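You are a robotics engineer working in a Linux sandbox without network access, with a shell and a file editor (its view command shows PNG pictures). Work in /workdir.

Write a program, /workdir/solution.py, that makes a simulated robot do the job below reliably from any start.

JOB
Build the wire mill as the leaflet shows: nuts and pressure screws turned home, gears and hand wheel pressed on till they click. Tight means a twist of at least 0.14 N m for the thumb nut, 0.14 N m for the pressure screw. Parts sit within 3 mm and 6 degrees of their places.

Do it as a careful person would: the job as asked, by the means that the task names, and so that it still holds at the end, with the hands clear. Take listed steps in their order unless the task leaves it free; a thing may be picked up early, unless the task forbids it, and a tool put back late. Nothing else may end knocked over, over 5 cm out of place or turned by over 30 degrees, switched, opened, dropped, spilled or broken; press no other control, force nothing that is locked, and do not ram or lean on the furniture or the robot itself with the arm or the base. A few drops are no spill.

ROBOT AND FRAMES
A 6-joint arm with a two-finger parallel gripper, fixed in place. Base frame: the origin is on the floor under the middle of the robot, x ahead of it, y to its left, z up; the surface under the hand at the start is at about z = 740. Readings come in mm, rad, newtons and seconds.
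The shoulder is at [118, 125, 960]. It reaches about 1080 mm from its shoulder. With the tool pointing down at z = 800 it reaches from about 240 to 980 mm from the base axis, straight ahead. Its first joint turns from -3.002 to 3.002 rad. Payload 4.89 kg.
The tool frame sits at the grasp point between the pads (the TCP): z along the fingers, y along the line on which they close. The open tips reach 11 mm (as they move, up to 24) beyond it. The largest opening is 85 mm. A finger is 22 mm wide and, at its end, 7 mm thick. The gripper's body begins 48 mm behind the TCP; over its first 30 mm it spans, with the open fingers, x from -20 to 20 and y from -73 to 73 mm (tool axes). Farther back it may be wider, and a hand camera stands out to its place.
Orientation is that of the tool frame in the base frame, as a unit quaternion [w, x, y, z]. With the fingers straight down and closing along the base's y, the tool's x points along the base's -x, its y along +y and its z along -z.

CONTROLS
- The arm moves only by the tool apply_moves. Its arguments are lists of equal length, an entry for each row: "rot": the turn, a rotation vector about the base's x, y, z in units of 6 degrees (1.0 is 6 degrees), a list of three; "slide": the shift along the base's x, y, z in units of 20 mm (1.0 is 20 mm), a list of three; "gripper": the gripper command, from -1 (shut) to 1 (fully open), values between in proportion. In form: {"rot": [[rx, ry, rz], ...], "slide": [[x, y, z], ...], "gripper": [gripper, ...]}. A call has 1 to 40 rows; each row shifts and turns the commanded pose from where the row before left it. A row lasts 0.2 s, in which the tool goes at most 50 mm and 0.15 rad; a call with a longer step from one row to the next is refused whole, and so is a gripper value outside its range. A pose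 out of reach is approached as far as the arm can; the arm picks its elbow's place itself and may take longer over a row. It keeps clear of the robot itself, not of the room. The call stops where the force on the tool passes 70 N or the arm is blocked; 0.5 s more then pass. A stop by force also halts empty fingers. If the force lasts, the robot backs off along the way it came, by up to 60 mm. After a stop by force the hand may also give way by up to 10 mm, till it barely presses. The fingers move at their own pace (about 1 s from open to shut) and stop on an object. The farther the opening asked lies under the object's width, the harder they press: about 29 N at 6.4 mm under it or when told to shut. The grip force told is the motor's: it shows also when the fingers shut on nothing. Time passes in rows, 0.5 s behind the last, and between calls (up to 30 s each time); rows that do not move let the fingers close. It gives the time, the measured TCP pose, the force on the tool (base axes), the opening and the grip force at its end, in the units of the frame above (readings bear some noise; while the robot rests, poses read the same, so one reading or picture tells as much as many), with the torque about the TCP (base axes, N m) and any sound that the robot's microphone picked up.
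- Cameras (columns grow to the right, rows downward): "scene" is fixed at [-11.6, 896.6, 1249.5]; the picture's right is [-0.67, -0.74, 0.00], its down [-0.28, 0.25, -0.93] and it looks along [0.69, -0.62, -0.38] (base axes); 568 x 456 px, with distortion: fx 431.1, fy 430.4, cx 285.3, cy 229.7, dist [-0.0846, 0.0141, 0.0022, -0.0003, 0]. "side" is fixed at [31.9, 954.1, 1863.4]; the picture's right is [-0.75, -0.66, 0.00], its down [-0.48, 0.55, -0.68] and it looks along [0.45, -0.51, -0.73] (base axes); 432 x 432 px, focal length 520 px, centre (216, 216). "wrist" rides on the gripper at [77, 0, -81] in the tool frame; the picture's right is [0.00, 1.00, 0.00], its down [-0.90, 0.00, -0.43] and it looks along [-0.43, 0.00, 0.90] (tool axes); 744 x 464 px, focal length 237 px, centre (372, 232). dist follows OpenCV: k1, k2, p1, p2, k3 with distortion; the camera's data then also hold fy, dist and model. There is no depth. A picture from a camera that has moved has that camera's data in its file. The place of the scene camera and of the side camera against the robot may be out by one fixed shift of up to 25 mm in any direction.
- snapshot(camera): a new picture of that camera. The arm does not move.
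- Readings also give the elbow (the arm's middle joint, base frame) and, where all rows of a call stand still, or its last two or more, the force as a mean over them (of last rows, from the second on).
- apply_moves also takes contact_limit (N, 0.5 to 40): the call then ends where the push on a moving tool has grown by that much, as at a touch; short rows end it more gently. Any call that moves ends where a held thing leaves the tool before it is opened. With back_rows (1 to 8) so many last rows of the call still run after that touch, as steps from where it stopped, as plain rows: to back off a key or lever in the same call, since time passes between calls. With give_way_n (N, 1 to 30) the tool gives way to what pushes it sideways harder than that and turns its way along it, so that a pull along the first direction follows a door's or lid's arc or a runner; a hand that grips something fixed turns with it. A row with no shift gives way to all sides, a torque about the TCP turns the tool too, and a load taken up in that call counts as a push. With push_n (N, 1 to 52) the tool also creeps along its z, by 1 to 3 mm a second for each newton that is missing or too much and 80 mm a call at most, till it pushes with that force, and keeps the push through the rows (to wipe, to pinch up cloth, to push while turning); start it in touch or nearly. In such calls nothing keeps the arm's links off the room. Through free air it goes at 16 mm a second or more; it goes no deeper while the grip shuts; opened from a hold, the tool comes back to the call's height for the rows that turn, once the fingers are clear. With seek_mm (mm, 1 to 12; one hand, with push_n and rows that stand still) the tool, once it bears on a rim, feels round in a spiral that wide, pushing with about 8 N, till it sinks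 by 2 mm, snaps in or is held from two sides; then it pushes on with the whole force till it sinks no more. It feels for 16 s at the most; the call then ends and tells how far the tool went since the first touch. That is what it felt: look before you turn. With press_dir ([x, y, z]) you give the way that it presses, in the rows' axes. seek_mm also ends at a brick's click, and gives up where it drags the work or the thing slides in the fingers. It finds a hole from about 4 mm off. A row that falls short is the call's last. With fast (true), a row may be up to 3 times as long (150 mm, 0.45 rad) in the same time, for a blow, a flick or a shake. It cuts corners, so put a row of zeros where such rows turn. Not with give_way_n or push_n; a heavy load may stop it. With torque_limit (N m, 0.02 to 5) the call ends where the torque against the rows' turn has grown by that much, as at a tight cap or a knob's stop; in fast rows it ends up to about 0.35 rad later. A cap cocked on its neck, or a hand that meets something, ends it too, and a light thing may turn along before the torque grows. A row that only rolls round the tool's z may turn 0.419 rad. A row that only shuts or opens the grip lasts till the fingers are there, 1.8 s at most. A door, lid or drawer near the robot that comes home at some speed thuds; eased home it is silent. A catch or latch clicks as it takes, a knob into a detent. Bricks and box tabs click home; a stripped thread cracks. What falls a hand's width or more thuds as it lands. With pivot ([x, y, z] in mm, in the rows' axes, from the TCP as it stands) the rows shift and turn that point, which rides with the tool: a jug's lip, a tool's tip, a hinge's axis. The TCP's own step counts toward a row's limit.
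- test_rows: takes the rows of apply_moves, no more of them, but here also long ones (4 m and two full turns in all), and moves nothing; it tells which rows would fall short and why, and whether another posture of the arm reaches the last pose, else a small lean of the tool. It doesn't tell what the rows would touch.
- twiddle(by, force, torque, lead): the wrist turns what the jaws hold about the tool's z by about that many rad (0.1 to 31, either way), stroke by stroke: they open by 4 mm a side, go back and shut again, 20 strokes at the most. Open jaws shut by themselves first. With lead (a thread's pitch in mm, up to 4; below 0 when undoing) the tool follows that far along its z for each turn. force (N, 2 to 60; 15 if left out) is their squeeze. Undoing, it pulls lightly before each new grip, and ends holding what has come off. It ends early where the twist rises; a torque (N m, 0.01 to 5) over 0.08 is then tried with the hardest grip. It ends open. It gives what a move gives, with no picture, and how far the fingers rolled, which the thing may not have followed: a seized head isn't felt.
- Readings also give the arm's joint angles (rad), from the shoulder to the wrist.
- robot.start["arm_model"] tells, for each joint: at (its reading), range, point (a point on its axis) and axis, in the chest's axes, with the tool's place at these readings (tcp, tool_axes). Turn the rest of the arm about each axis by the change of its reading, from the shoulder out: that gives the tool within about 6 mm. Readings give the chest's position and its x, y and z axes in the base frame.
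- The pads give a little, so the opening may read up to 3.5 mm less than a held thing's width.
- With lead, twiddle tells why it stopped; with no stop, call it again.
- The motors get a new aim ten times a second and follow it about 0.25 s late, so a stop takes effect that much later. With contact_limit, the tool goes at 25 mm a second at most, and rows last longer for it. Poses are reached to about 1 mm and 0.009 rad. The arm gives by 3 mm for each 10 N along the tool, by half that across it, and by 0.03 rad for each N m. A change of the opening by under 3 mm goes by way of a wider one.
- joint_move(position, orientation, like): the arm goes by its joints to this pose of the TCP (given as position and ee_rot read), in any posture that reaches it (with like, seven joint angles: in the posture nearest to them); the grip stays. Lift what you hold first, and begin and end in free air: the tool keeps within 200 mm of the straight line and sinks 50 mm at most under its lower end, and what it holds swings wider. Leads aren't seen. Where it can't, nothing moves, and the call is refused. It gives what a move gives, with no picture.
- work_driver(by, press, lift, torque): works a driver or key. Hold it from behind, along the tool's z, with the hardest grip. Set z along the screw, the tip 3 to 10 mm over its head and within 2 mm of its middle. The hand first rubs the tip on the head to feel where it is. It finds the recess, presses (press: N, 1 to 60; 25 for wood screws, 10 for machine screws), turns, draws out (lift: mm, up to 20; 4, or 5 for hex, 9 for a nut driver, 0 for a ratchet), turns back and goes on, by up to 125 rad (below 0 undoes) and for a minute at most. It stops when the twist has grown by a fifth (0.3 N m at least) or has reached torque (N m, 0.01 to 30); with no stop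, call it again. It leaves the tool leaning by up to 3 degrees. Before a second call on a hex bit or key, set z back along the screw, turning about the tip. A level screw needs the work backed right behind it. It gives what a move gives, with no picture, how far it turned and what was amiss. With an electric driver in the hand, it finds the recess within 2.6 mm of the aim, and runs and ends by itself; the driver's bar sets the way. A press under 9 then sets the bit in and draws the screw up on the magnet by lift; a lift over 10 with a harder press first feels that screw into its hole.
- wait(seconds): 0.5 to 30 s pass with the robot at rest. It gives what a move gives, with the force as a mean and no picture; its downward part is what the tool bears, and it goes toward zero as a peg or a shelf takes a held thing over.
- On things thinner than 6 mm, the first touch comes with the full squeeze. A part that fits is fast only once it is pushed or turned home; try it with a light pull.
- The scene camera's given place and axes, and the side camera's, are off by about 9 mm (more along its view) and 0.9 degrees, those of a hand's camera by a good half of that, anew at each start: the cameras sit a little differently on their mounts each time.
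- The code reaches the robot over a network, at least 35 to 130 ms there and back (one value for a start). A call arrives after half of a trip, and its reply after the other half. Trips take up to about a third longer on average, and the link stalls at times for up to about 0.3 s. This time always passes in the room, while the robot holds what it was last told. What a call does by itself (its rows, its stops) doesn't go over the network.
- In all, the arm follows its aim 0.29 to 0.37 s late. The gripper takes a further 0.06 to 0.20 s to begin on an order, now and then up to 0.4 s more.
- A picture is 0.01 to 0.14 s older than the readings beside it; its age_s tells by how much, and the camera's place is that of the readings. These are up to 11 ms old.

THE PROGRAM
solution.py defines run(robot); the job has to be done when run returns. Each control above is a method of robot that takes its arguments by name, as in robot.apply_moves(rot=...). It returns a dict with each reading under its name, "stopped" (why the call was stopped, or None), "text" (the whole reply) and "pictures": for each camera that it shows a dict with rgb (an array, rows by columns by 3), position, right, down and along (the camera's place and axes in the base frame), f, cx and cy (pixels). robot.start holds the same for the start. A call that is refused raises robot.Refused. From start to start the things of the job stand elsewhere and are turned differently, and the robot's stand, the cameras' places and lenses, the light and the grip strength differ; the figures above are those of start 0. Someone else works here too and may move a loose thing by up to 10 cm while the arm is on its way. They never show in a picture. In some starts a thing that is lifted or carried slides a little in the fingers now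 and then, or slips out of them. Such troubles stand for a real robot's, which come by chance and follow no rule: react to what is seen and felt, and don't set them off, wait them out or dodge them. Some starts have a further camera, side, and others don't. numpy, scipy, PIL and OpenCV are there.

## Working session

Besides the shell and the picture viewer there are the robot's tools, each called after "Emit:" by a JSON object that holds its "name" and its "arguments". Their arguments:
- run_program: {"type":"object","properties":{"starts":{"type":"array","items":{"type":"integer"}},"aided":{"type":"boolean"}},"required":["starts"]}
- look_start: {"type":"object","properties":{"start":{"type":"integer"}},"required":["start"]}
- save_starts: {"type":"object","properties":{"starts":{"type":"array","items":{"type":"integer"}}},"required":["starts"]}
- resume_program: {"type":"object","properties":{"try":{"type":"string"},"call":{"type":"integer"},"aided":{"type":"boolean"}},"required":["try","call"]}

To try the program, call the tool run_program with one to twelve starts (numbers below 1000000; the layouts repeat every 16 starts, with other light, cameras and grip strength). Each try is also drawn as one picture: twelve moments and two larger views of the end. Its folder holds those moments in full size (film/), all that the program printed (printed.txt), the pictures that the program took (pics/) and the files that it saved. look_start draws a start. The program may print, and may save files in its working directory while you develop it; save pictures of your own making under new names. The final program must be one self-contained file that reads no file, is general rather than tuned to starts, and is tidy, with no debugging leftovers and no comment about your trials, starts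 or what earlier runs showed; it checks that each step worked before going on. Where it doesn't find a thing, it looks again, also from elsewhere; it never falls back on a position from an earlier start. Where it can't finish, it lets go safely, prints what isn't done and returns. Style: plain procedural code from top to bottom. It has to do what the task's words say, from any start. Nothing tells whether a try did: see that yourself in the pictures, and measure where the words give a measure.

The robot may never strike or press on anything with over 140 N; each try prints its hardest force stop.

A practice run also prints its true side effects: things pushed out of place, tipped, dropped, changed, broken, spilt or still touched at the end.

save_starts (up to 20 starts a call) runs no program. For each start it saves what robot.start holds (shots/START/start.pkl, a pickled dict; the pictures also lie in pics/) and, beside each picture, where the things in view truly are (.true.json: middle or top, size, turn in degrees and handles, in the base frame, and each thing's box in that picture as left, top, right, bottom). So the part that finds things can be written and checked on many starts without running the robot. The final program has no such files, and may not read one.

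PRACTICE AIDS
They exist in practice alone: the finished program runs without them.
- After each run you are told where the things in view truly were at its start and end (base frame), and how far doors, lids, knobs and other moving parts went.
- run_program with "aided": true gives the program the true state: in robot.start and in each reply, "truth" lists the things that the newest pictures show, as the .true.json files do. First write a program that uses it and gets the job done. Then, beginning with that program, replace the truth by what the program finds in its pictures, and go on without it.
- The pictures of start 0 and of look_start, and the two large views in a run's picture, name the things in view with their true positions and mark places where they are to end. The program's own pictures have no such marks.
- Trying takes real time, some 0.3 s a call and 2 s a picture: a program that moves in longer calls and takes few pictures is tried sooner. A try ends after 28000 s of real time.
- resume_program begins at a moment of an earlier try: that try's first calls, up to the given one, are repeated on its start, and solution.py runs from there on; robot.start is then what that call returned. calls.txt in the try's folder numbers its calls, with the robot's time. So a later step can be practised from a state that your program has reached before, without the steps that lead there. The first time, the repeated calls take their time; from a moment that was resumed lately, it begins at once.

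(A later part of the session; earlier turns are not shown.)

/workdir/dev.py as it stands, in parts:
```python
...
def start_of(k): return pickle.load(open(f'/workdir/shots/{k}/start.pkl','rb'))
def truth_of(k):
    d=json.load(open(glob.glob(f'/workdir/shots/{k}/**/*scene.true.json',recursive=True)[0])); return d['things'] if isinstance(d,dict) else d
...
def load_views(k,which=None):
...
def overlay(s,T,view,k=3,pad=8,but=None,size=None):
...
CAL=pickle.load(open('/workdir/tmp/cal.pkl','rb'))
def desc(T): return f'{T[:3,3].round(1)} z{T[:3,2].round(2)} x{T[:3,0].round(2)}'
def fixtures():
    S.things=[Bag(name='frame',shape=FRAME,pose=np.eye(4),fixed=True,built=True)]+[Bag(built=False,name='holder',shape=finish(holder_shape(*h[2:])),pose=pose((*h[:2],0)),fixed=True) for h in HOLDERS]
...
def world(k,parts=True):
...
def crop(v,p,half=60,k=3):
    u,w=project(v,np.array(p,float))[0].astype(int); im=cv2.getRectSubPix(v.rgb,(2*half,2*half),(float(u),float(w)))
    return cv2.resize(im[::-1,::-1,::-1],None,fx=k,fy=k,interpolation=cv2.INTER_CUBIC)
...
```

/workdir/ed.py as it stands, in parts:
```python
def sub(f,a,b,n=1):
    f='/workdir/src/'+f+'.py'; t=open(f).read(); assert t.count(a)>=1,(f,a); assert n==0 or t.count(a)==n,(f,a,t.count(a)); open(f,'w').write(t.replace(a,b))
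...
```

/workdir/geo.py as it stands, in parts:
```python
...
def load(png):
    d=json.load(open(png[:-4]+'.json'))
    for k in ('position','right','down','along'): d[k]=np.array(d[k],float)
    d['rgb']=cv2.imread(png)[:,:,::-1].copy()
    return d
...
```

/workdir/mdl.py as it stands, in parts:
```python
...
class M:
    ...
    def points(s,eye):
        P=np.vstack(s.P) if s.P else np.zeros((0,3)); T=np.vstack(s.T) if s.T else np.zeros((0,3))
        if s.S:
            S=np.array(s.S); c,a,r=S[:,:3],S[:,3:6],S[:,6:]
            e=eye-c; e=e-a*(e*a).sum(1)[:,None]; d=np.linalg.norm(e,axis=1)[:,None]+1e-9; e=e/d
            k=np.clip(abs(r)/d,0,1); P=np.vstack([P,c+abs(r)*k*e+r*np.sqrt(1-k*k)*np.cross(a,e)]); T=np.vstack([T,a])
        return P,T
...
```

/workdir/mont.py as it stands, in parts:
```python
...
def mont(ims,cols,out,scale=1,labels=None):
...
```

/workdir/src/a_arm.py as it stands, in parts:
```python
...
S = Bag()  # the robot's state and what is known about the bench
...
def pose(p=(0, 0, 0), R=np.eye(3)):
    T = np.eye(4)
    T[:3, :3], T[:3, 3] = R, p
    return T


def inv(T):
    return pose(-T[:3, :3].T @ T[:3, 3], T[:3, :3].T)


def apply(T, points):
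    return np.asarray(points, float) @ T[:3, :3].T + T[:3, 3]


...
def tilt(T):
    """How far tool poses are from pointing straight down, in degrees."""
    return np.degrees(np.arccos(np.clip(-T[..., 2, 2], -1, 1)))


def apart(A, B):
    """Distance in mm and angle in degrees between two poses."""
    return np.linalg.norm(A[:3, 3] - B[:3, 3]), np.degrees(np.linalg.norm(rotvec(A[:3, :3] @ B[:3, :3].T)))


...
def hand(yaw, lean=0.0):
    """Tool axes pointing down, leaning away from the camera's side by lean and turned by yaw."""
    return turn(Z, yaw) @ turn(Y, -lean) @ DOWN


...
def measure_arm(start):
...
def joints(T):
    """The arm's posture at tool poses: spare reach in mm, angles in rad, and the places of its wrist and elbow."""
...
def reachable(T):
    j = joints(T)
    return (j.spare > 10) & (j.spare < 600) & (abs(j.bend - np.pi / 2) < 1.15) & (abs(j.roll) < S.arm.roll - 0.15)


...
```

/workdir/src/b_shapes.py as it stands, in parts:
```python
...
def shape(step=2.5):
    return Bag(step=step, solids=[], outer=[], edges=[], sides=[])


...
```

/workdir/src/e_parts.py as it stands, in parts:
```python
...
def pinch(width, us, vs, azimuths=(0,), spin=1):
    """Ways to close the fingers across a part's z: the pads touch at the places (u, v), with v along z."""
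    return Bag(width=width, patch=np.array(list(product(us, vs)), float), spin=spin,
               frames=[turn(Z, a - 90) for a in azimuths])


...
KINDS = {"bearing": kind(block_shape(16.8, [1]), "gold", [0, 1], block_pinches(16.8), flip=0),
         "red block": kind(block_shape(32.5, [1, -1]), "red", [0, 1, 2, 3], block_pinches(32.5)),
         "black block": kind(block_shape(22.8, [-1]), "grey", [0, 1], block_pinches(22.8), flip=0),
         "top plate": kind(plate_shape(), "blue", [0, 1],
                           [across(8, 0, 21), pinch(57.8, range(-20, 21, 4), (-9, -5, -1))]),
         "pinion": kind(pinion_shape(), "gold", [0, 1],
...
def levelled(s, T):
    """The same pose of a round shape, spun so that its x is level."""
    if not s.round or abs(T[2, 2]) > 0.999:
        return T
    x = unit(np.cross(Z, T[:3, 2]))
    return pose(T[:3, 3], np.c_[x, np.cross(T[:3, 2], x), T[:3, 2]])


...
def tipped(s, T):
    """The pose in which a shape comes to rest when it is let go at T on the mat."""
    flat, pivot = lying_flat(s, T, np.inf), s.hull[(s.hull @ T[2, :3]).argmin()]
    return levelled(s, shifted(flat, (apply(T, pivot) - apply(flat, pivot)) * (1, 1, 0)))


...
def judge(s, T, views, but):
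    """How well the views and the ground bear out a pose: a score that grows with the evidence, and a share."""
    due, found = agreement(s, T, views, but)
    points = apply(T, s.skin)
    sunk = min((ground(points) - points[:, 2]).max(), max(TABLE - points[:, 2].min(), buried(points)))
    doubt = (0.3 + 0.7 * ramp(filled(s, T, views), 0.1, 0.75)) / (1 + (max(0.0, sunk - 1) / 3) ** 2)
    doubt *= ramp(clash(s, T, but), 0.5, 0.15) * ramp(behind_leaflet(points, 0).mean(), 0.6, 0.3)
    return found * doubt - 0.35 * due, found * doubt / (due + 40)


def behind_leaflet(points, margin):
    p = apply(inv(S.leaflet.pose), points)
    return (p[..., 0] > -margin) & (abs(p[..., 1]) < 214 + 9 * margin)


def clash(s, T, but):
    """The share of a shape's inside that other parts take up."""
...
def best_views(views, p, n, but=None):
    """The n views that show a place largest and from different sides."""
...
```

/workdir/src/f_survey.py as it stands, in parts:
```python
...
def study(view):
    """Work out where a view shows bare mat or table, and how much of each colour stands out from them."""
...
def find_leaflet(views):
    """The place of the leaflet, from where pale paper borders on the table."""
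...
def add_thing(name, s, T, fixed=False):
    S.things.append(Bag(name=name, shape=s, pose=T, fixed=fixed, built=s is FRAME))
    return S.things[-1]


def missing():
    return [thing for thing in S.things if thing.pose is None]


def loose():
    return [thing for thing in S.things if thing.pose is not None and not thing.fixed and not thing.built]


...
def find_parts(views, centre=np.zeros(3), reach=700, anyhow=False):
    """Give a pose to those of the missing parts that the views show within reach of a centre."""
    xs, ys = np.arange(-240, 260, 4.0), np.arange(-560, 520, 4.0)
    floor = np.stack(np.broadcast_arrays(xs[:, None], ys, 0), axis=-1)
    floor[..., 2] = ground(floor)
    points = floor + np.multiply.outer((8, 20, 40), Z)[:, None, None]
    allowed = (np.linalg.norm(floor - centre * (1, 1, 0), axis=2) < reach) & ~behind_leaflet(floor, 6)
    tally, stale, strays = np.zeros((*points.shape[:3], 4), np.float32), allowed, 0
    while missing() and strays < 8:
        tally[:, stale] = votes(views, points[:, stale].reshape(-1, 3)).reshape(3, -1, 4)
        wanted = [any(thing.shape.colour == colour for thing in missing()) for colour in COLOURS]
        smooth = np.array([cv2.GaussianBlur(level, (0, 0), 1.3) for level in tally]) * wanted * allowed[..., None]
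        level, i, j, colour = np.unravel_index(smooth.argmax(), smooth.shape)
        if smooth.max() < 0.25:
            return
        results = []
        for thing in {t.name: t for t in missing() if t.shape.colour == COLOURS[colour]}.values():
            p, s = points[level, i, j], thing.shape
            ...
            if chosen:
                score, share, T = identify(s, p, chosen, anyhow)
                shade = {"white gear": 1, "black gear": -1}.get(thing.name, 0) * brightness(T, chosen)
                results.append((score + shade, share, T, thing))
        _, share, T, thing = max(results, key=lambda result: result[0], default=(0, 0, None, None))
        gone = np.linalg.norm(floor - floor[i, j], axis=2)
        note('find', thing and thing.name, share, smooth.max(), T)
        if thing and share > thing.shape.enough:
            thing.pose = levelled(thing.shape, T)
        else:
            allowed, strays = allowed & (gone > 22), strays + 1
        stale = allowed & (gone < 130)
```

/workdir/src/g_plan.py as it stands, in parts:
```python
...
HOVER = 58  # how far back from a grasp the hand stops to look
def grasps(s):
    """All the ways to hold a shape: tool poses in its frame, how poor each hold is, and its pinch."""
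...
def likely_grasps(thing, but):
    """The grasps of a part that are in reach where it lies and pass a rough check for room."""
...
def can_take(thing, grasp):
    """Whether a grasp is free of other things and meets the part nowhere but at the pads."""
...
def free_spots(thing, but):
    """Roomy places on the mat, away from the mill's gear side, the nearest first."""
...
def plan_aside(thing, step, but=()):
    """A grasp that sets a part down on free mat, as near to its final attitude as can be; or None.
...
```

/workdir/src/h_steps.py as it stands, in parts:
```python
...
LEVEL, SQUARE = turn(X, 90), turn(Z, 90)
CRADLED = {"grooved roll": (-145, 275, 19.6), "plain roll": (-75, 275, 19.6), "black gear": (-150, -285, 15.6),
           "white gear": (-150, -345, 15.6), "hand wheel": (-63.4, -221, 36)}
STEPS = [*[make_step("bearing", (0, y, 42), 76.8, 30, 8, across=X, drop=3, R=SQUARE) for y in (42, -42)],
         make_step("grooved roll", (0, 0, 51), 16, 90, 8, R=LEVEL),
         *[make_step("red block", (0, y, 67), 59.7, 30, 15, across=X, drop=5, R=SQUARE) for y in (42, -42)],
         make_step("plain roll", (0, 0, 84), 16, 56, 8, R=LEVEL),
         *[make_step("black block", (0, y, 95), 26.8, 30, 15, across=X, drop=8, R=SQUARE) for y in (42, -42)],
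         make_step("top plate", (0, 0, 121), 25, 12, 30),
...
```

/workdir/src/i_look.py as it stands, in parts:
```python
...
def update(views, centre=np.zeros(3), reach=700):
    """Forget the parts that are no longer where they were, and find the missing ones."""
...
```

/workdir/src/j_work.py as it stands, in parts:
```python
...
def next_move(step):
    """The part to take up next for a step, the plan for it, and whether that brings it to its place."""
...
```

```bash
cd /workdir && cat dev.py devlog.py build.py tmp/keep.py tmp/t12.py tmp/t17.py lg.py ed.py; ls runs shots | head -80
```

```text
"""offline harness: exec(open('dev.py').read())"""
import os; os.environ['OPENBLAS_NUM_THREADS']='1'
import sys,glob,json,pickle,time; sys.path.insert(0,'/workdir')
for _f in sorted(glob.glob('/workdir/src/*.py')): exec(compile(open(_f).read(),_f,'exec'))
import geo; from mont import mont
np.set_printoptions(precision=2,suppress=True,linewidth=170)
NOM=pose((77,0,-81),np.array([[0,1,0],[-.90,0,-.43],[-.43,0,.90]]).T)
def rundir(k): return glob.glob(f'/workdir/runs/01[01]_start{k}')[0]
def start_of(k): return pickle.load(open(f'/workdir/shots/{k}/start.pkl','rb'))
def truth_of(k):
    d=json.load(open(glob.glob(f'/workdir/shots/{k}/**/*scene.true.json',recursive=True)[0])); return d['things'] if isinstance(d,dict) else d
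def true_mill(k):
    g=[t for t in truth_of(k) if t['name']=='black steel gear'][0]; R=turn(Z,g['yaw']); return pose(np.array(g['centre'])-R@[-150,-285,15],R)
def rig_of(p): return pose(p['position'],Rotation.from_matrix(np.transpose([p[k] for k in('right','down','along')])).as_matrix())
def mount_of(st):
    w,x,y,z=st['ee_rot']; return inv(pose(st['position'],Rotation.from_quat([x,y,z,w]).as_matrix()))@rig_of(st['pictures']['wrist'])
def load_views(k,which=None):
    st=start_of(k); N=mount_of(st); d=rundir(k); fs=sorted(glob.glob(d+'/pics/*_wrist.png'))[1:]
    L=[l.split() for l in open(d+'/printed.txt') if l.startswith('PIC')]; V=[]
    for i,(f,l) in enumerate(zip(fs,L)):
        if which is not None and i not in which: continue
        p=geo.load(f); S.tool=inv(S.mill)@rig_of(p)@inv(N); S.gap=85; v=view_of(p); v.tag=l[1]
        if l[2][0]=='[': v.at=np.array(json.loads(l[2]))
        V.append(v)
    return V
def overlay(s,T,view,k=3,pad=8,but=None,size=None):
    rows=seen_edges(s,T,view,but)
    if len(rows)==0: return np.zeros((20,20,3),np.uint8)
    m=measure(view,rows,T,2); lo=np.maximum(m.uv.min(0).astype(int)-pad,0); hi=m.uv.max(0).astype(int)+pad
    im=view.rgb[lo[1]:hi[1],lo[0]:hi[0],::-1]
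    if size: k=size/max(im.shape[:2])
    im=cv2.resize(im,None,fx=k,fy=k,interpolation=cv2.INTER_CUBIC)
    for q,e,g in zip(m.uv,m.offset,m.contrast):
        cv2.circle(im,tuple((((q-lo+.5)*k-.5)*16).astype(int)),14,(0,255,0) if abs(e)<.8 and g>4 else (255,0,255),-1,cv2.LINE_AA,4)
    return im[::-1,::-1].copy()
def allrows(s,eye):
    s.edges, s.sides = np.reshape(s.edges, (-1, 7)), np.reshape(s.sides, (-1, 8))
    centre, axis, r = s.sides[:, :3], s.sides[:, 3:6], s.sides[:, 6:7]
    out = eye - centre - axis * np.sum((eye - centre) * axis, axis=1, keepdims=True)
    k = abs(r) / (np.linalg.norm(out, axis=1, keepdims=True) + 1e-9)
    limb = centre + abs(r) * k * unit(out) + r * np.sqrt(abs(1 - k * k)) * np.cross(axis, unit(out))
    return np.vstack([s.edges, np.hstack([limb, axis, s.sides[:, 7:]])])
def pfit(build,x,data,spans=(5,3,2,2,1.5),free=None,hand=True):
    """data: (mill,mount,T,view)"""
    x=dict(x); free=free or list(x)
    for span in spans:
        s=build(Bag(**x)); pl=planes_of(s.solids); alt=[build(Bag(**{**x,f:x[f]+1e-4})) for f in free]; J=[];o=[];W=[]
        for S.mill,S.mount,T,v in data:
            eye=camera(v)[:3,3]; e=apply(inv(T),eye); rows=allrows(s,e); P=apply(T,rows[:,:3]); uv,d=project(v,P)
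            ok=~hidden(pl,rows[:,:3],e)&(d>30)&(uv>4).all(1)&(uv<v.size-5).all(1)
            if hand: ok&=~hidden(screens(v,T[:3,3],400,None),P,eye,.6)
            if ok.sum()<3: continue
            m=measure(v,rows[ok],T,span)
            J.append(np.array([np.sum(((allrows(a,e)-rows)[ok,:3]@T[:3,:3].T)*m.pull,1)/1e-4 for a in alt]).T); o.append(m.offset); W.append(np.minimum(m.pixels,5)*m.straight*m.contrast**2/(m.contrast**2+100))
        J=np.vstack(J);o=np.concatenate(o);W=np.concatenate(W);st=np.zeros(len(free))
        for k in(.6,.4,.3,.2,.2):
            JW=J.T*(W/(1+((o-J@st)/(k*span))**2)); st=np.linalg.solve(JW@J+np.eye(len(free))*.3,JW@o)
        for f,d in zip(free,st): x[f]+=d
    print(' '.join(f'{f}={x[f]:.2f}' for f in free),'| med',np.median(abs(o[W>.5])).round(2)); return x
TN={'bronze_bearing':'bearing','red_spring_block':'red block','black_pressure_block':'black block','top_plate':'top plate','brass_pinion':'pinion','thumb_nut':'thumb nut','pressure_screw':'pressure screw','hand_wheel':'hand wheel','black_steel_gear':'black gear'}
CAL=pickle.load(open('/workdir/tmp/cal.pkl','rb'))
def desc(T): return f'{T[:3,3].round(1)} z{T[:3,2].round(2)} x{T[:3,0].round(2)}'
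def fixtures():
    S.things=[Bag(name='frame',shape=FRAME,pose=np.eye(4),fixed=True,built=True)]+[Bag(built=False,name='holder',shape=finish(holder_shape(*h[2:])),pose=pose((*h[:2],0)),fixed=True) for h in HOLDERS]
CR={'grooved roll':pose((-145,275,19.5),turn(X,90)),'plain roll':pose((-75,275,19.5),turn(X,90)),'black gear':pose((-150,-285,15),turn(X,90)),'white gear':pose((-150,-345,15),turn(X,90)),'hand wheel':pose((-63,-221,36),turn(X,90))}
COUNT={'bearing':2,'red block':2,'black block':2,'thumb nut':2,'pressure screw':2}
FOUND=pickle.load(open('/workdir/tmp/found.pkl','rb')); LF=finish(leaflet_shape())
def world(k,parts=True):
    S.mill,S.mount=CAL[k]; fixtures(); S.leaflet=Bag(name='leaflet',shape=LF,pose=FOUND[k][0][1],fixed=True,built=False); S.things.append(S.leaflet)
    if parts: S.things+=[Bag(name=n,shape=KINDS[n],pose=levelled(KINDS[n],T),fixed=False,built=False) for n,T in FOUND[k][1:]]
def note(*a): pass
def replay(run,n):
    """restore S from the dev log at picture n of a run and return its view"""
    d=f'/workdir/runs/{run}'; s=pickle.load(open(f'{d}/st/p{n}.pkl','rb')); S.mill,S.mount,S.tool,S.gap,S.hold=s['mill'],s['mount'],s['tool'],s['gap'],s['hold']
    hs=iter(HOLDERS); S.things=[]; S.truth=s['truth']; S.heldname=s['held']
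    for nm,T,b in s['things']:
        sh={'frame':FRAME,'leaflet':LF}.get(nm) or (HS[len([t for t in S.things if t.name=='holder'])] if nm=='holder' else KINDS[nm])
        S.things.append(Bag(name=nm,shape=sh,pose=T,built=b,fixed=nm in('frame','leaflet','holder')))
        if nm=='leaflet': S.leaflet=S.things[-1]
    S.grey=s.get('grey',getattr(S,'grey',None))
    return view_of(geo.load(sorted(glob.glob(d+'/pics/*_wrist.png'),key=lambda f:int(f.split('/')[-1].split('_')[0]))[n]))
HS=[finish(holder_shape(*h[2:])) for h in HOLDERS]
def crop(v,p,half=60,k=3):
    u,w=project(v,np.array(p,float))[0].astype(int); im=cv2.getRectSubPix(v.rgb,(2*half,2*half),(float(u),float(w)))
    return cv2.resize(im[::-1,::-1,::-1],None,fx=k,fy=k,interpolation=cv2.INTER_CUBIC)
S.heard=''; S.held=None; S.doubted=None
"""dev only: logging wrapper appended to the built solution"""
import time as _t, pickle as _p, traceback as _tb, os as _os
_log=open('log.txt','w',buffering=1); _D=Bag(n=0,pic=0,t0=_t.time(),time=0,truth=None)
def _f(a):
    if isinstance(a,np.ndarray) and a.shape==(4,4): return f'<{_f(a[:3,3])} z{np.round(a[:3,2],2).tolist()} x{np.round(a[:3,0],2).tolist()}>'.replace(', ',',')
    if isinstance(a,np.ndarray): return str(np.round(a.astype(float),2 if abs(a).max()<1.01 else 1).tolist()).replace(', ',',') if a.size else '[]'
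    if isinstance(a,(float,np.floating)): return f'{a:.2f}'
    if isinstance(a,(list,tuple)): return '['+' '.join(map(_f,a))+']'
    return str(a).replace('\n',' | ')
def note(*a):
    _log.write(f'{_D.time:6.1f} #{_D.n} p{_D.pic} '+' '.join(map(_f,a))+'\n')
    if a[0]=='STEP':
        _log.write(f'   cpu {_t.process_time():.0f} real {_t.time()-_D.t0:.0f}\n')
        _p.dump(dict(mill=S.mill,mount=S.mount,call=_D.n,things=[(t.name,t.pose,t.built) for t in S.things]),open(f'state{a[1]}.pkl','wb'))
    if a[0] in('confirm','inhand','seated') and _D.truth:
        T=a[-1] if a[0]!='seated' else STEPS[0].pose; s=KINDS[a[1]]; c=apply(T,(s.hull.min(0)+s.hull.max(0))/2)
        th=[(apply(inv(S.mill),t['centre']),t) for t in _D.truth if t['name'].split()[-1]==a[1].split()[-1] and (a[1].split()[-1] not in('block','gear','roll') or t['name'].split()[0]==a[1].split()[0])]
        if a[0]=='seated': _log.write('      true '+' '.join(f"{_f(p)} tilt {t['tilt']}" for p,t in th if np.hypot(*p[:2])<110)+'\n')
        elif th: p,t=min(th,key=lambda e:np.linalg.norm(e[0]-c)); _log.write(f"      err {_f(c-p)} tilt {t['tilt']}\n")
class _Robot:
    def __init__(s,r): s.r=r; s.start=r.start; s.Refused=r.Refused; s.calls=open('replies.txt','w',buffering=1)
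    def __getattr__(s,name):
        def call(**k):
            r=getattr(s.r,name)(**k); _D.n+=1; _D.time=r.get('time_s',_D.time)
            if 'truth' in r: _D.truth=r['truth']['things'] if isinstance(r['truth'],dict) else r['truth']
            if name=='snapshot':
                _D.pic+=1; _p.dump(dict(mill=S.mill,mount=S.mount,tool=S.tool,gap=S.gap,held=S.held and S.held.name,hold=getattr(S,'hold',None),truth=_D.truth,things=[(t.name,t.pose,t.built) for t in S.things]),open(f'st/p{_D.pic}.pkl','wb'))
            else:
                x=[l for l in r['text'].split('\n') if l.split(':')[0] not in('time_s','position','ee_rot','contact_force','ft_torque','finger_gap','grip_force','joint angles','elbow','chest position','chest axes',"joints allow a turn about the tool's z of")]
                s.calls.write(f"#{_D.n} {_D.time:.1f} {name} {len(k.get('rot',[]))} { {a:(np.round(b,2).tolist()) for a,b in k.items() if a not in('rot','slide','gripper')} or ''} p{_f(apply(inv(S.mill),r['position']))} F{_f(S.mill[:3,:3].T@r['contact_force'])} T{_f(S.mill[:3,:3].T@r['ft_torque'])} gap {r['finger_gap']} {r['grip_force']} {' | '.join(x)[:330]}\n")
            return r
        return call
_run=run
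def run(robot):
    _os.makedirs('st',exist_ok=True)
    try: _run(_Robot(robot))
    except Exception: _log.write(_tb.format_exc()); print(_tb.format_exc()[-300:])
    note('END',f'cpu {_t.process_time():.0f} real {_t.time()-_D.t0:.0f}')
"""python build.py [dev]: join src/*.py into solution.py"""
import glob,sys,re
t=''.join(open(f).read() for f in sorted(glob.glob('/workdir/src/*.py')))
if 'dev' in sys.argv: t="import os; os.environ['OPENBLAS_NUM_THREADS']='1'\n"+t+'\ncv2.setNumThreads(1)\n'+open('/workdir/devlog.py').read()+''.join(open(f).read() for f in sys.argv[2:])
else: t=re.sub(r'(?m)^ *note\(.*\n','',t)
open('/workdir/solution.py','w').write(t); compile(t,'s','exec'); print(len(t.split('\n')),'lines')

_carry=carry_out
def carry_out(step):
    try: _carry(step)
    except Trouble as e:
        note('FAILED',str(e)); print('F',step.name)
        if S.held or not step.fasten: raise
exec(open('/workdir/dev.py').read())
O=[];L=[]; OLD=pickle.load(open('tmp/poses.pkl','rb')); OUT={}
for k in map(int,sys.argv[2:]):
    S.mill,S.mount=CAL[k]; V=load_views(k,range(15)); fixtures(); t=time.time()
    for v in V[5:]: study(v)
    S.leaflet=Bag(name='leaflet',shape=LF,pose=find_leaflet(V[5:]),fixed=True,built=False); S.things.append(S.leaflet)
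    for s in STEPS: add_thing(s.name, KINDS[s.name], pose(CRADLED[s.name], LEVEL) if s.name in CRADLED else None)
    msg=''
    def note(*a):
        global msg
        if a[0]=='there': msg+=f'{a[3]:.2f} '
    update(V); tr=[(t['name'],apply(inv(S.mill),t['centre']),t['tilt']) for t in truth_of(k)]; bad=''
    for th in loose():
        c=apply(th.pose,(th.shape.hull.min(0)+th.shape.hull.max(0))/2); n,p,tl=min([x for x in tr if x[0].split()[-1]==th.name.split()[-1]],key=lambda x:np.linalg.norm(x[1]-c)); e=np.linalg.norm(p-c)
        if e>2 and not(th.name=='pressure screw' and e>30): bad+=f' [{th.name} {e:.1f} tilt {tl} {desc(th.pose)}]'
    print(k,f'{time.time()-t:.0f}s',msg,'missing',[t.name for t in missing()],bad,flush=True)
    OUT[k]=[(th.name,th.pose) for th in S.things if not th.fixed or th.name=='leaflet']
pickle.dump(OUT,open(f'tmp/found_{sys.argv[1]}.pkl','wb'))
exec(open('/workdir/dev.py').read())
def sh(T): return f'tilt{tilt(T):.0f} yaw{unwound_yaw(T):.0f}'
for k in map(int,sys.argv[1:]):
    world(k); measure_arm(start_of(k)); S.tool=pose((0,0,200),hand(0)); out=[]; t0=time.time()
    for t in S.things:
        t.built=t.name=='frame'
        if t.name in CRADLED: t.pose=pose(CRADLED[t.name],LEVEL)
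        elif not t.fixed and t.shape.round and abs(t.pose[2,2])<.99: x=unit(np.cross(Z,t.pose[:3,2])); t.pose=pose(t.pose[:3,3],np.c_[x,np.cross(t.pose[:3,2],x),t.pose[:3,2]])
    for st in STEPS:
        th=[t for t in S.things if t.name==st.name and not t.built][0]; msg=st.name[:7]; t1=time.time()
        for rep in range(4):
            p=plan_step(th,st)
            if p: break
            bl=[o for o in S.things if not o.fixed and not o.built and o is not th and o.name not in CRADLED and min(np.linalg.norm(o.pose[:2,3]-c[:2,3]) for c in (th.pose,st.pose))<190]
            if st.name in CRADLED:
                b=[o for o in bl if plan_step(th,st,[o])]; msg+=f' blockers {[(o.name,o.pose[:3,3].round()) for o in b]}'
                if b:
                    q=plan_aside(b[0],[s for s in STEPS if s.name==b[0].name][0]); msg+=f' moved {q and desc(q.seat)}'
                    if q: b[0].pose=q.seat; continue
            q=plan_aside(th,st)
            if q: msg+=f' [aside w{q.pinch.width:.0f} {tilt(th.pose@q.G):.0f}>{tilt(q.seat@q.G):.0f} up{q.seat[2,2]:.1f} c{q.cost:.1f}]'; th.pose=q.seat
            else: msg+=' BLOCKED'+desc(th.pose); break
        if p: msg+=f' w{p.pinch.width:.0f}/{p.opening:.0f} {tilt(th.pose@p.G):.0f}>{tilt(p.seat@p.G):.0f} c{p.cost:.1f}'+(f' d{p.drop}' if p.drop else '')
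        if len(sys.argv)==2 and p: msg+=f' tip{(p.seat@p.G@[0,0,tip_reach(p.pinch.width),1])[:3].round(1)} {time.time()-t1:.1f}s\n'
        if len(sys.argv)==2 or not p or '[' in msg or p.cost>3 or tilt(th.pose@p.G)>31: out.append(msg)
        th.pose=st.pose; th.built=True
    print(k,f'{time.time()-t0:.0f}s',' | '.join(out))
"""python lg.py RUN [pattern]: brief of the logs of a batch"""
import sys,glob,re
pat=sys.argv[2] if len(sys.argv)>2 else r'TROUBLE|FAILED|END|Error|sought|twiddle| plan .* False'
for d in sorted(glob.glob(f'/workdir/runs/{sys.argv[1]}_start*'),key=lambda s:int(s.split('start')[1])):
    print('==',d[14:]); st=''
    for l in open(d+'/log.txt'):
        if ' STEP ' in l: st=l.split()[4]
        if re.search(pat,l): print(f's{st}',l.strip()[:int(sys.argv[3]) if len(sys.argv)>3 else 110])
def sub(f,a,b,n=1):
    f='/workdir/src/'+f+'.py'; t=open(f).read(); assert t.count(a)>=1,(f,a); assert n==0 or t.count(a)==n,(f,a,t.count(a)); open(f,'w').write(t.replace(a,b))
def fn(f,name,new):
    """replace a whole top-level function"""
    import re
    f='/workdir/src/'+f+'.py'; t=open(f).read(); i=t.index(f'def {name}('); m=re.search(r'\n\n\n(?=\S)',t[i:]); j=i+m.start()+1 if m else len(t)
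    open(f,'w').write(t[:i]+new.strip('\n')+'\n'+t[j:])
runs:
002_start13
003_start2
004_start2
005_start2
006_start2
007_start2
008_start2
009_start2
010_start0
010_start4
010_start7
010_start9
011_start1
011_start10
011_start11
011_start12
011_start13
011_start14
011_start15
011_start2
011_start3
011_start5
011_start6
011_start8
012_start0
013_start1
013_start7
014_start0
014_start10
014_start2
014_start4
014_start5
014_start9

shots:
0
1
10
11
12
13
14
15
2
3
4
5
6
7
8
9
```

```bash
cd /workdir && cat > tmp/t30.py <<'E'
exec(open('/workdir/dev.py').read())
k=9
S.mill,S.mount=CAL[k]; V=load_views(k,range(15)); fixtures()
for v in V[5:]: study(v)
S.leaflet=Bag(name='leaflet',shape=LF,pose=find_leaflet(V[5:]),fixed=True,built=False); S.things.append(S.leaflet)
for s in STEPS: add_thing(s.name, KINDS[s.name], pose(CRADLED[s.name], LEVEL) if s.name in CRADLED else None)
def note(*a):
    if a[0]=='find': print(a[1],round(a[2],2),round(float(a[3]),2),desc(a[4]) if a[4] is not None else None)
update(V)
for t in truth_of(k): print(t['name'],apply(inv(S.mill),t['centre']),t['tilt'])
ims=[]
for th in loose():
    if th.name in('thumb nut','pinion'):
        for v in best_views(V,th.pose[:3,3],3,th): ims.append(overlay(th.shape,th.pose,v,pad=30,but=th,size=300))
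mont(ims,'tmp/m.png',3) if False else None
import inspect; print(inspect.getsource(mont))
pickle.dump(ims,open('tmp/ims.pkl','wb'))
E
python tmp/t30.py
```

```text
top plate 0.84 0.91 [ 40.1 254.9  10. ] z[ 0. -0.  1.] x[ 1. -0. -0.]
bearing 0.65 0.89 [ 88.9 -68.    8.4] z[-0.  0.  1.] x[ 0.19  0.98 -0.  ]
bearing 0.57 0.86 [126.  294.8  -3.6] z[-0.  0.  1.] x[-0.1  1.  -0. ]
red block 0.72 0.86 [-224.2  123.5    4.8] z[ 0.79 -0.62 -0.  ] x[ 0.62  0.79 -0.  ]
thumb nut 0.54 0.85 [121.4 130.7  -1.1] z[ 0.96  0.27 -0.  ] x[-0.06  0.22  0.97]
thumb nut 0.41 0.85 [ -42.1 -419.3    2.8] z[-1.    0.05 -0.02] x[-0.03 -0.17  0.99]
red block 0.67 0.85 [-150.  -216.1   16.3] z[-0.  0.  1.] x[-0.8  0.6 -0. ]
pinion 0.17 0.82 [ 29.6 345.6  19.2] z[-0.11  0.06  0.99] x[0.53 0.85 0.01]
pressure screw 0.36 0.8 [  59.9 -149.4   40.2] z[-0.  0.  1.] x[ 1.   -0.06  0.  ]
pressure screw 0.42 0.78 [-146.9 -404.1   28.2] z[-0.  0.  1.] x[-0.38 -0.93  0.  ]
black block 0.57 0.75 [-76.  116.   11.4] z[-0. -0.  1.] x[1.   0.04 0.  ]
pinion 0.33 0.69 [ -51.6 -429.6    0.3] z[-0.02 -0.98 -0.21] x[-0.96 -0.04  0.27]
black block 0.61 0.69 [ -43.  -180.    11.4] z[-0.  0.  1.] x[-0.39  0.92 -0.  ]
bronze bearing [126.65 294.89  -4.03] 0
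bronze bearing [ 89.04 -67.85   7.97] 0
red spring block [-150.02 -216.25   15.97] 0
red spring block [-223.43  123.19    4.97] 90
black pressure block [-76.35 116.06  10.97] 0
black pressure block [ -43.23 -180.23   10.97] 0
grooved roll [-144.89  256.8    19.97] 90
plain roll [-74.88 267.38  19.97] 90
top plate [ 40.37 255.32  24.97] 0
brass pinion [ -51.81 -430.54    0.97] 102
black steel gear [-149.33 -284.84   14.97] 90
white nylon gear [-150.06 -344.94   14.97] 90
hand wheel [ -63.05 -236.79   35.97] 90
thumb nut [122.35 130.84  -1.03] 90
pressure screw [-147.26 -404.34   10.97] 0
thumb nut [ 31.92 343.     6.97] 0
def mont(ims,cols,out,scale=1,labels=None):
    ims=[cv2.resize(i,None,fx=scale,fy=scale,interpolation=cv2.INTER_CUBIC if scale>1 else cv2.INTER_AREA) if scale!=1 else i.copy() for i in ims]
    h=max(i.shape[0] for i in ims); w=max(i.shape[1] for i in ims)
    rows=(len(ims)+cols-1)//cols
    M=np.zeros((rows*h,cols*w,3),np.uint8)
    for k,i in enumerate(ims):
        M[k//cols*h:k//cols*h+i.shape[0],k%cols*w:k%cols*w+i.shape[1]]=i
        if labels: cv2.putText(M,str(labels[k]),(k%cols*w+3,k//cols*h+14),0,0.45,(0,255,255),1)
    cv2.imwrite(out,M)
```

```bash
cd /workdir && cat > tmp/e1.py <<'E'
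from ed import *
sub('e_parts','return found * doubt - 0.35 * due, found','return found * doubt - 1.15 * s.enough * due, found')
sub('f_survey','''            thing.pose = levelled(thing.shape, T)
        else:''','''            thing.pose = levelled(thing.shape, T)
            for other in loose():
                if other.shape.radius < thing.shape.radius and clash(other.shape, other.pose, other) > 0.3:
                    other.pose, allowed = None, region
        else:''')
sub('f_survey','''    allowed = (np.linalg.norm(floor - centre * (1, 1, 0), axis=2) < reach) & ~behind_leaflet(floor, 6)
    tally, stale, strays = np.zeros((*points.shape[:3], 4), np.float32), allowed, 0
    while missing() and strays < 8:
''','''    region = (np.linalg.norm(floor - centre * (1, 1, 0), axis=2) < reach) & ~behind_leaflet(floor, 6)
    tally, stale, allowed = np.zeros((*points.shape[:3], 4), np.float32), region, region
    for _ in range(len(missing()) + 8):
''')
sub('f_survey','''            allowed, strays = allowed & (gone > 22), strays + 1
        stale = allowed & (gone < 130)''','''            allowed = allowed & (gone > 22)
        stale = region & (gone < 130)''')
E
PYTHONPATH=. python tmp/e1.py && (python tmp/t12.py a 0 1 2 3 4 5 6 7 > tmp/a.txt & python tmp/t12.py b 8 9 10 11 12 13 14 15 > tmp/b.txt; wait; cat tmp/a.txt tmp/b.txt)
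```

```text
0 53s 0.56 0.62 0.58 0.55 0.72  missing [] 
1 30s 0.52 0.62 0.60 0.58 0.73  missing [] 
2 28s 0.57 0.64 0.57 0.55 0.73  missing [] 
3 39s 0.57 0.64 0.62 0.54 0.75  missing [] 
4 32s 0.59 0.67 0.62 0.55 0.74  missing [] 
5 25s 0.65 0.69 0.62 0.58 0.77  missing [] 
6 25s 0.62 0.70 0.59 0.60 0.75  missing [] 
7 28s 0.63 0.70 0.62 0.59 0.75  missing [] 
8 38s 0.49 0.56 0.53 0.53 0.68  missing [] 
9 40s 0.70 0.76 0.61 0.57 0.74  missing [] 
10 31s 0.58 0.69 0.62 0.58 0.73  missing [] 
11 37s 0.51 0.59 0.56 0.52 0.70  missing [] 
12 31s 0.60 0.64 0.59 0.58 0.79  missing [] 
13 31s 0.41 0.47 0.52 0.54 0.64  missing [] 
14 23s 0.55 0.63 0.63 0.56 0.73  missing [] 
15 24s 0.56 0.69 0.60 0.55 0.73  missing [] 
```

```bash
cd /workdir && python - <<'E'
import pickle
d={**pickle.load(open('tmp/found_a.pkl','rb')),**pickle.load(open('tmp/found_b.pkl','rb'))}
pickle.dump(d,open('tmp/found.pkl','wb')); print(sorted(d))
E
cat > tmp/t31.py <<'E'
exec(open('/workdir/dev.py').read())
def hunt(name): return [t for t in loose() if t.name==name]
for k in map(int,sys.argv[1:]):
    world(k); measure_arm(start_of(k)); S.tool=pose((0,0,200),hand(0)); out=[]; t0=time.time()
    for st in STEPS:
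        msg=st.name[:9]; p=None
        for rep in range(6):
            try: th,p,direct=next_move(st)
            except Trouble as e: msg+=' BLOCKED '+str([desc(t.pose) for t in hunt(st.name)]); p=None; th=hunt(st.name)[0]; break
            if direct: break
            new=tipped(th.shape,p.seat)
            msg+=f' [{th.name[:9]} w{p.pinch.width:.0f} {tilt(th.pose@p.G):.0f}>{tilt(p.seat@p.G):.0f} up{th.pose[2,2]:.2f}>{p.seat[2,2]:.2f}>{new[2,2]:.2f} d{p.drop:.1f} c{p.cost:.1f}]'; th.pose=new
        else: msg+=' LOOP'; p=None
        if p: msg+=f' w{p.pinch.width:.0f}/{p.opening:.0f} {tilt(th.pose@p.G):.0f}>{tilt(p.seat@p.G):.0f} c{p.cost:.1f}'+(f' d{p.drop}' if p.drop else '')
        if not p or '[' in msg or p.cost>4 or tilt(th.pose@p.G)>40 : out.append(msg)
        th.pose=st.pose; th.built=True
    print(k,f'{time.time()-t0:.0f}s','\n    '.join(out),flush=True)
E
(python tmp/t31.py 0 1 2 3 4 5 6 7 > tmp/a.txt 2>&1 & python tmp/t31.py 8 9 10 11 12 13 14 15 > tmp/b.txt 2>&1; wait; cat tmp/a.txt tmp/b.txt)
```

```text
[0, 1, 2, 3, 4, 5, 6, 7, 8, 9, 10, 11, 12, 13, 14, 15]
0 20s bearing [bearing w23 11>23 up0.84>1.00>1.00 d0.0 c2.1] w23/38 0>0 c1.5 d2.5
    thumb nut [thumb nut w22 38>31 up0.00>0.93>0.72 d0.0 c2.7] w22/29 32>15 c5.2
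1 16s 
2 19s 
3 18s 
4 22s bearing [bearing w34 28>0 up0.88>1.00>1.00 d0.0 c3.6] w23/38 0>0 c1.4 d2.5
    red block [red block w34 30>38 up0.00>0.93>1.00 d0.0 c2.0] w23/38 0>0 c1.6 d2.5
    pinion [pinion w30 58>23 up-0.22>0.93>1.00 d0.0 c5.0] w18/36 0>0 c1.3
5 21s bearing [bearing w34 0>0 up1.00>1.00>1.00 d0.0 c1.1] w23/38 0>0 c1.5 d2.5
    red block [red block w34 30>38 up0.00>0.93>1.00 d0.0 c2.0] w23/38 0>0 c1.4 d2.5
    black blo [black blo w23 14>16 up0.92>0.93>1.00 d0.0 c1.1] w23/38 0>0 c1.5 d7.5
6 24s red block [red block w34 30>38 up-0.00>-0.93>-1.00 d0.0 c2.2] w23/38 0>0 c1.5 d2.5
    black blo [black blo w34 38>31 up-0.00>0.93>1.00 d0.0 c2.4] w23/38 0>0 c1.5 d7.5
7 21s bearing [bearing w23 24>23 up0.92>0.93>1.00 d0.0 c2.4] w23/38 0>0 c1.5 d2.5
    bearing [bearing w34 0>0 up1.00>1.00>1.00 d0.0 c1.0] w23/38 0>0 c1.5 d2.5
    thumb nut [thumb nut w22 38>31 up-0.00>0.93>0.72 d0.0 c2.9] w22/37 29>15 c1.9
    black gea [pressure  w50 7>8 up1.00>1.00>1.00 d0.0 c1.0] w32/50 23>23 c3.1 d10.0
8 27s thumb nut [thumb nut w22 30>30 up1.00>1.00>1.00 d0.0 c2.4] w22/37 0>0 c1.3
    hand whee [pressure  w50 0>0 up1.00>1.00>1.00 d0.0 c0.9] w72/85 15>15 c1.4
9 42s red block [red block w23 23>46 up-0.00>0.93>1.00 d0.0 c1.3] w23/38 0>0 c1.5 d2.5
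    thumb nut [thumb nut w22 0>0 up-0.00>0.00>0.00 d0.0 c1.8] [thumb nut w14 0>0 up0.00>0.00>0.00 d0.0 c1.0] [thumb nut w14 0>0 up0.00>0.00>0.00 d0.0 c1.0] [thumb nut w14 0>0 up0.00>0.00>0.00 d0.0 c1.0] [thumb nut w14 0>0 up0.00>0.00>0.00 d0.0 c1.0] [thumb nut w14 0>0 up0.00>0.00>0.00 d0.0 c1.0] LOOP
    hand whee [pressure  w50 0>0 up1.00>1.00>1.00 d0.0 c0.9] w72/85 15>15 c1.4
    pinion [pinion w30 3>1 up-0.21>-0.28>-0.28 d0.0 c1.8] [pinion w56 31>53 up-0.28>0.93>1.00 d0.0 c2.8] w18/36 0>0 c1.2
10 22s bearing [bearing w34 30>38 up0.00>0.93>1.00 d0.0 c2.3] w23/38 0>0 c1.4 d2.5
    thumb nut [thumb nut w22 30>38 up0.00>0.93>0.72 d1.2 c2.2] w22/37 29>15 c1.9
11 23s bearing w23/30 37>0 c4.4
    bearing [bearing w23 15>15 up1.00>1.00>1.00 d0.0 c1.7] w23/38 8>7 c3.1 d2.5
    grooved r [pressure  w50 0>0 up1.00>1.00>1.00 d0.0 c1.0] w32/47 0>0 c1.2
12 29s bearing w23/30 36>0 c4.6
    bearing BLOCKED ['[126.  239.5   1.6] z[ 0.31 -0.17  0.94] x[ 0.51  0.86 -0.01]']
    white gea [pressure  w50 0>0 up1.00>1.00>1.00 d0.0 c0.9] w32/50 0>0 c3.1 d5.0
    black gea [pressure  w50 0>0 up1.00>1.00>1.00 d0.0 c1.0] w32/50 23>23 c3.1 d10.0
13 17s 
14 22s bearing [bearing w34 0>0 up1.00>1.00>1.00 d0.0 c1.0] w23/38 0>0 c1.8
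15 23s bearing [bearing w34 0>0 up1.00>1.00>1.00 d0.0 c2.2] w23/38 0>0 c1.5 d2.5
    red block [red block w32 38>16 up-0.00>0.00>0.00 d0.0 c2.7] [red block w34 15>53 up0.00>0.93>1.00 d0.0 c1.8] w23/38 0>0 c1.5 d2.5
    pinion [pinion w30 51>31 up-0.20>0.93>1.00 d2.0 c4.9] w18/36 0>0 c1.3
```

```bash
cd /workdir && cat > tmp/t32.py <<'E'
exec(open('/workdir/dev.py').read())
k=12; world(k); V=load_views(k,range(15))
for t in S.things:
    if t.name!='holder': print(t.name,desc(t.pose))
for t in truth_of(k): print(t['name'],apply(inv(S.mill),t['centre']),t['tilt'])
p=np.array([126,239.5,1.6]); th=[t for t in loose() if apart(t.pose,pose(p))[0]<3][0]
mont([crop(v,p,70,3) for v in best_views(V,p,3,th)],3,'tmp/m.png')
E
python tmp/t32.py
```

```text
frame [0. 0. 0.] z[0. 0. 1.] x[1. 0. 0.]
leaflet [186.  -8. -12.] z[0. 0. 1.] x[ 0.98 -0.18  0.  ]
bearing [-212.6  195.5    1.6] z[-0.53  0.24  0.81] x[-0.74  0.34 -0.58]
bearing [126.  239.5   1.6] z[ 0.31 -0.17  0.94] x[ 0.51  0.86 -0.01]
grooved roll [-145.   275.    19.6] z[ 0. -1.  0.] x[ 1.  0. -0.]
red block [-216.  -242.     5.3] z[0. 0. 1.] x[-0.26  0.97 -0.  ]
red block [-128.   124.2   16.2] z[0. 0. 1.] x[-0.97  0.24  0.  ]
plain roll [-75.  275.   19.6] z[ 0. -1.  0.] x[ 1.  0. -0.]
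black block [-15.3 188.1  11.4] z[ 0. -0.  1.] x[-0.8  0.6  0. ]
black block [ 99.2 -16.1  11.4] z[-0.  0.  1.] x[0.59 0.81 0.  ]
top plate [ 52.8 290.9  10. ] z[-0.  0.  1.] x[0.99 0.11 0.  ]
thumb nut [-71.  108.8   6.8] z[-0. -0.  1.] x[1.   0.01 0.  ]
thumb nut [-93.1  51.8   6.8] z[0. 0. 1.] x[ 1.   -0.01 -0.  ]
white gear [-150.  -345.    15.6] z[ 0. -1.  0.] x[ 1.  0. -0.]
black gear [-150.  -285.    15.6] z[ 0. -1.  0.] x[ 1.  0. -0.]
hand wheel [ -63.4 -221.    36. ] z[ 0. -1.  0.] x[1. 0. 0.]
pressure screw [ -51.1 -116.4   40.2] z[-0. -0.  1.] x[1.   0.05 0.  ]
pressure screw [-212.2 -338.6   28.2] z[-0.  0.  1.] x[1.   0.01 0.  ]
pinion [ -67.3 -414.4    6. ] z[-0. -0.  1.] x[0.59 0.8  0.  ]
bronze bearing [127.15 239.67   2.  ] 21
bronze bearing [-211.57  195.22    2.  ] 37
red spring block [-127.44  123.78   16.  ] 0
red spring block [-215.94 -241.77    4.  ] 0
black pressure block [-15.  188.1  11. ] 0
black pressure block [ 99.5  -15.58  11.  ] 0
grooved roll [-144.38  256.72   20.  ] 90
plain roll [-74.37 267.31  20.  ] 90
top plate [ 53.62 290.61  25.  ] 0
brass pinion [ -66.79 -413.64    7.  ] 0
black steel gear [-150.19 -284.92   15.  ] 90
white nylon gear [-149.5  -345.02   15.  ] 90
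hand wheel [ -63.2  -236.15   36.  ] 90
thumb nut [-92.82  52.35   7.  ] 0
pressure screw [-211.72 -337.93   11.  ] 0
thumb nut [-70.17 108.92   7.  ] 0
```

View /workdir/tmp/m.png

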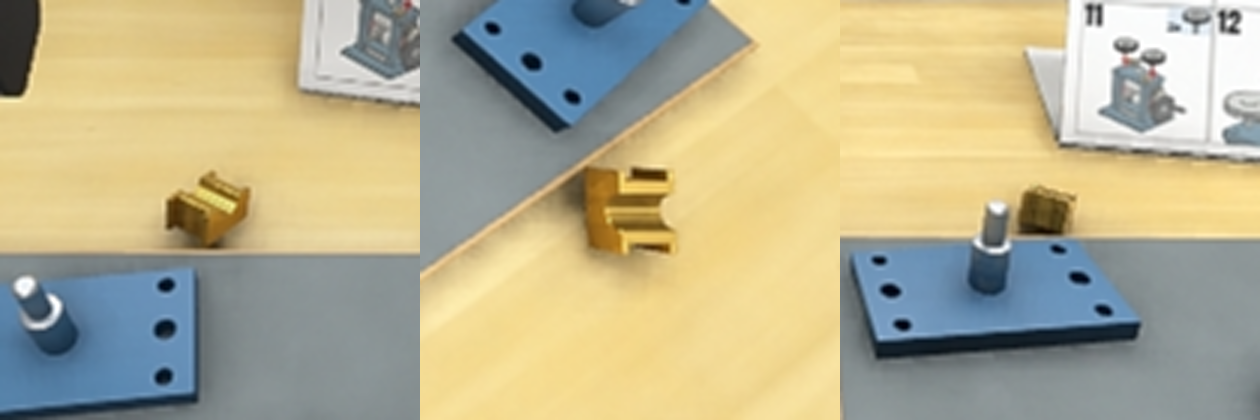

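```bash
cd /workdir && cat > tmp/t32.py <<'E'
exec(open('/workdir/dev.py').read())
k=12; world(k); measure_arm(start_of(k)); S.tool=pose((0,0,200),hand(0))
p=np.array([126,239.5,1.6]); th=[t for t in loose() if apart(t.pose,pose(p))[0]<3][0]
print('base',apply(inv(S.mill),S.arm.base), 'spare',[(l,joints(pose(p+10*Z,hand(0,l))).spare.round()) for l in (-20,-10,0,10,20,30,40,50)])
G,c,pi=grasps(th.shape); T=np.float32(th.pose)@G; i=np.flatnonzero((tilt(T)<61)&(abs(T[:,2,1])<.7)); print(len(i)); r=reachable(T[i])&reachable(T[i]@pose(-HOVER*Z)); print(r.sum(), tilt(T[i[r]]).min())
f=likely_grasps(th,()); print(len(f)); ok=[g for g in f if can_take(th,g)]; print(len(ok))
for g in sorted(ok,key=lambda g:g.cost)[:400:25]: print(g.pinch.width,round(g.cost,1),tilt(th.pose@g.G).round(),g.G[:3,2],g.G[:3,3])
print(free_spots(th,()))
k=9; world(k); measure_arm(start_of(k)); th=[t for t in loose() if t.name=='thumb nut' and t.pose[2,2]<.5][0]
for t in loose():
    if t.name not in('thumb nut','pinion','pressure screw','white gear','black gear','hand wheel'): t.pose=[s for s in STEPS if s.name==t.name][0].pose; t.built=True
for _ in range(3):
    q=plan_aside(th,STEPS[9]); th.pose=tipped(th.shape,q.seat); print(desc(th.pose),q.pinch.width); f=likely_grasps(th,()); print(len(f),sum(g.pinch.width==22 for g in f), [ (np.round(g.G[2,2],2)) for g in f if g.pinch.width==22 and g.G[2,2]<-.4 and can_take(th,g)][::10])
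E
python tmp/t32.py
```

```text
base [-678.22 -407.02  208.  ] spare [(-20, np.float64(-179.0)), (-10, np.float64(-142.0)), (0, np.float64(-107.0)), (10, np.float64(-75.0)), (20, np.float64(-47.0)), (30, np.float64(-24.0)), (40, np.float64(-9.0)), (50, np.float64(-2.0))]
8600
360 47.724728
0
0
[array([ 40, 130]), array([ 50, 170]), array([-120,  -10]), array([  0, 120]), array([-120,  -50]), array([-130,  -90]), array([-130, -150]), array([-140,   20]), array([-150,   60]), array([-140, -190])]
[ 50.  120.   10.8] z[-0.87 -0.5   0.  ] x[ 0.5  -0.87  0.  ] 22
1507 511 []
[ 50.  120.   10.8] z[-1.  0.  0.] x[-0. -1.  0.] 13.6
1248 145 []
[ 50.  120.   10.8] z[-1.  0.  0.] x[-0. -1.  0.] 13.6
1248 145 []
```

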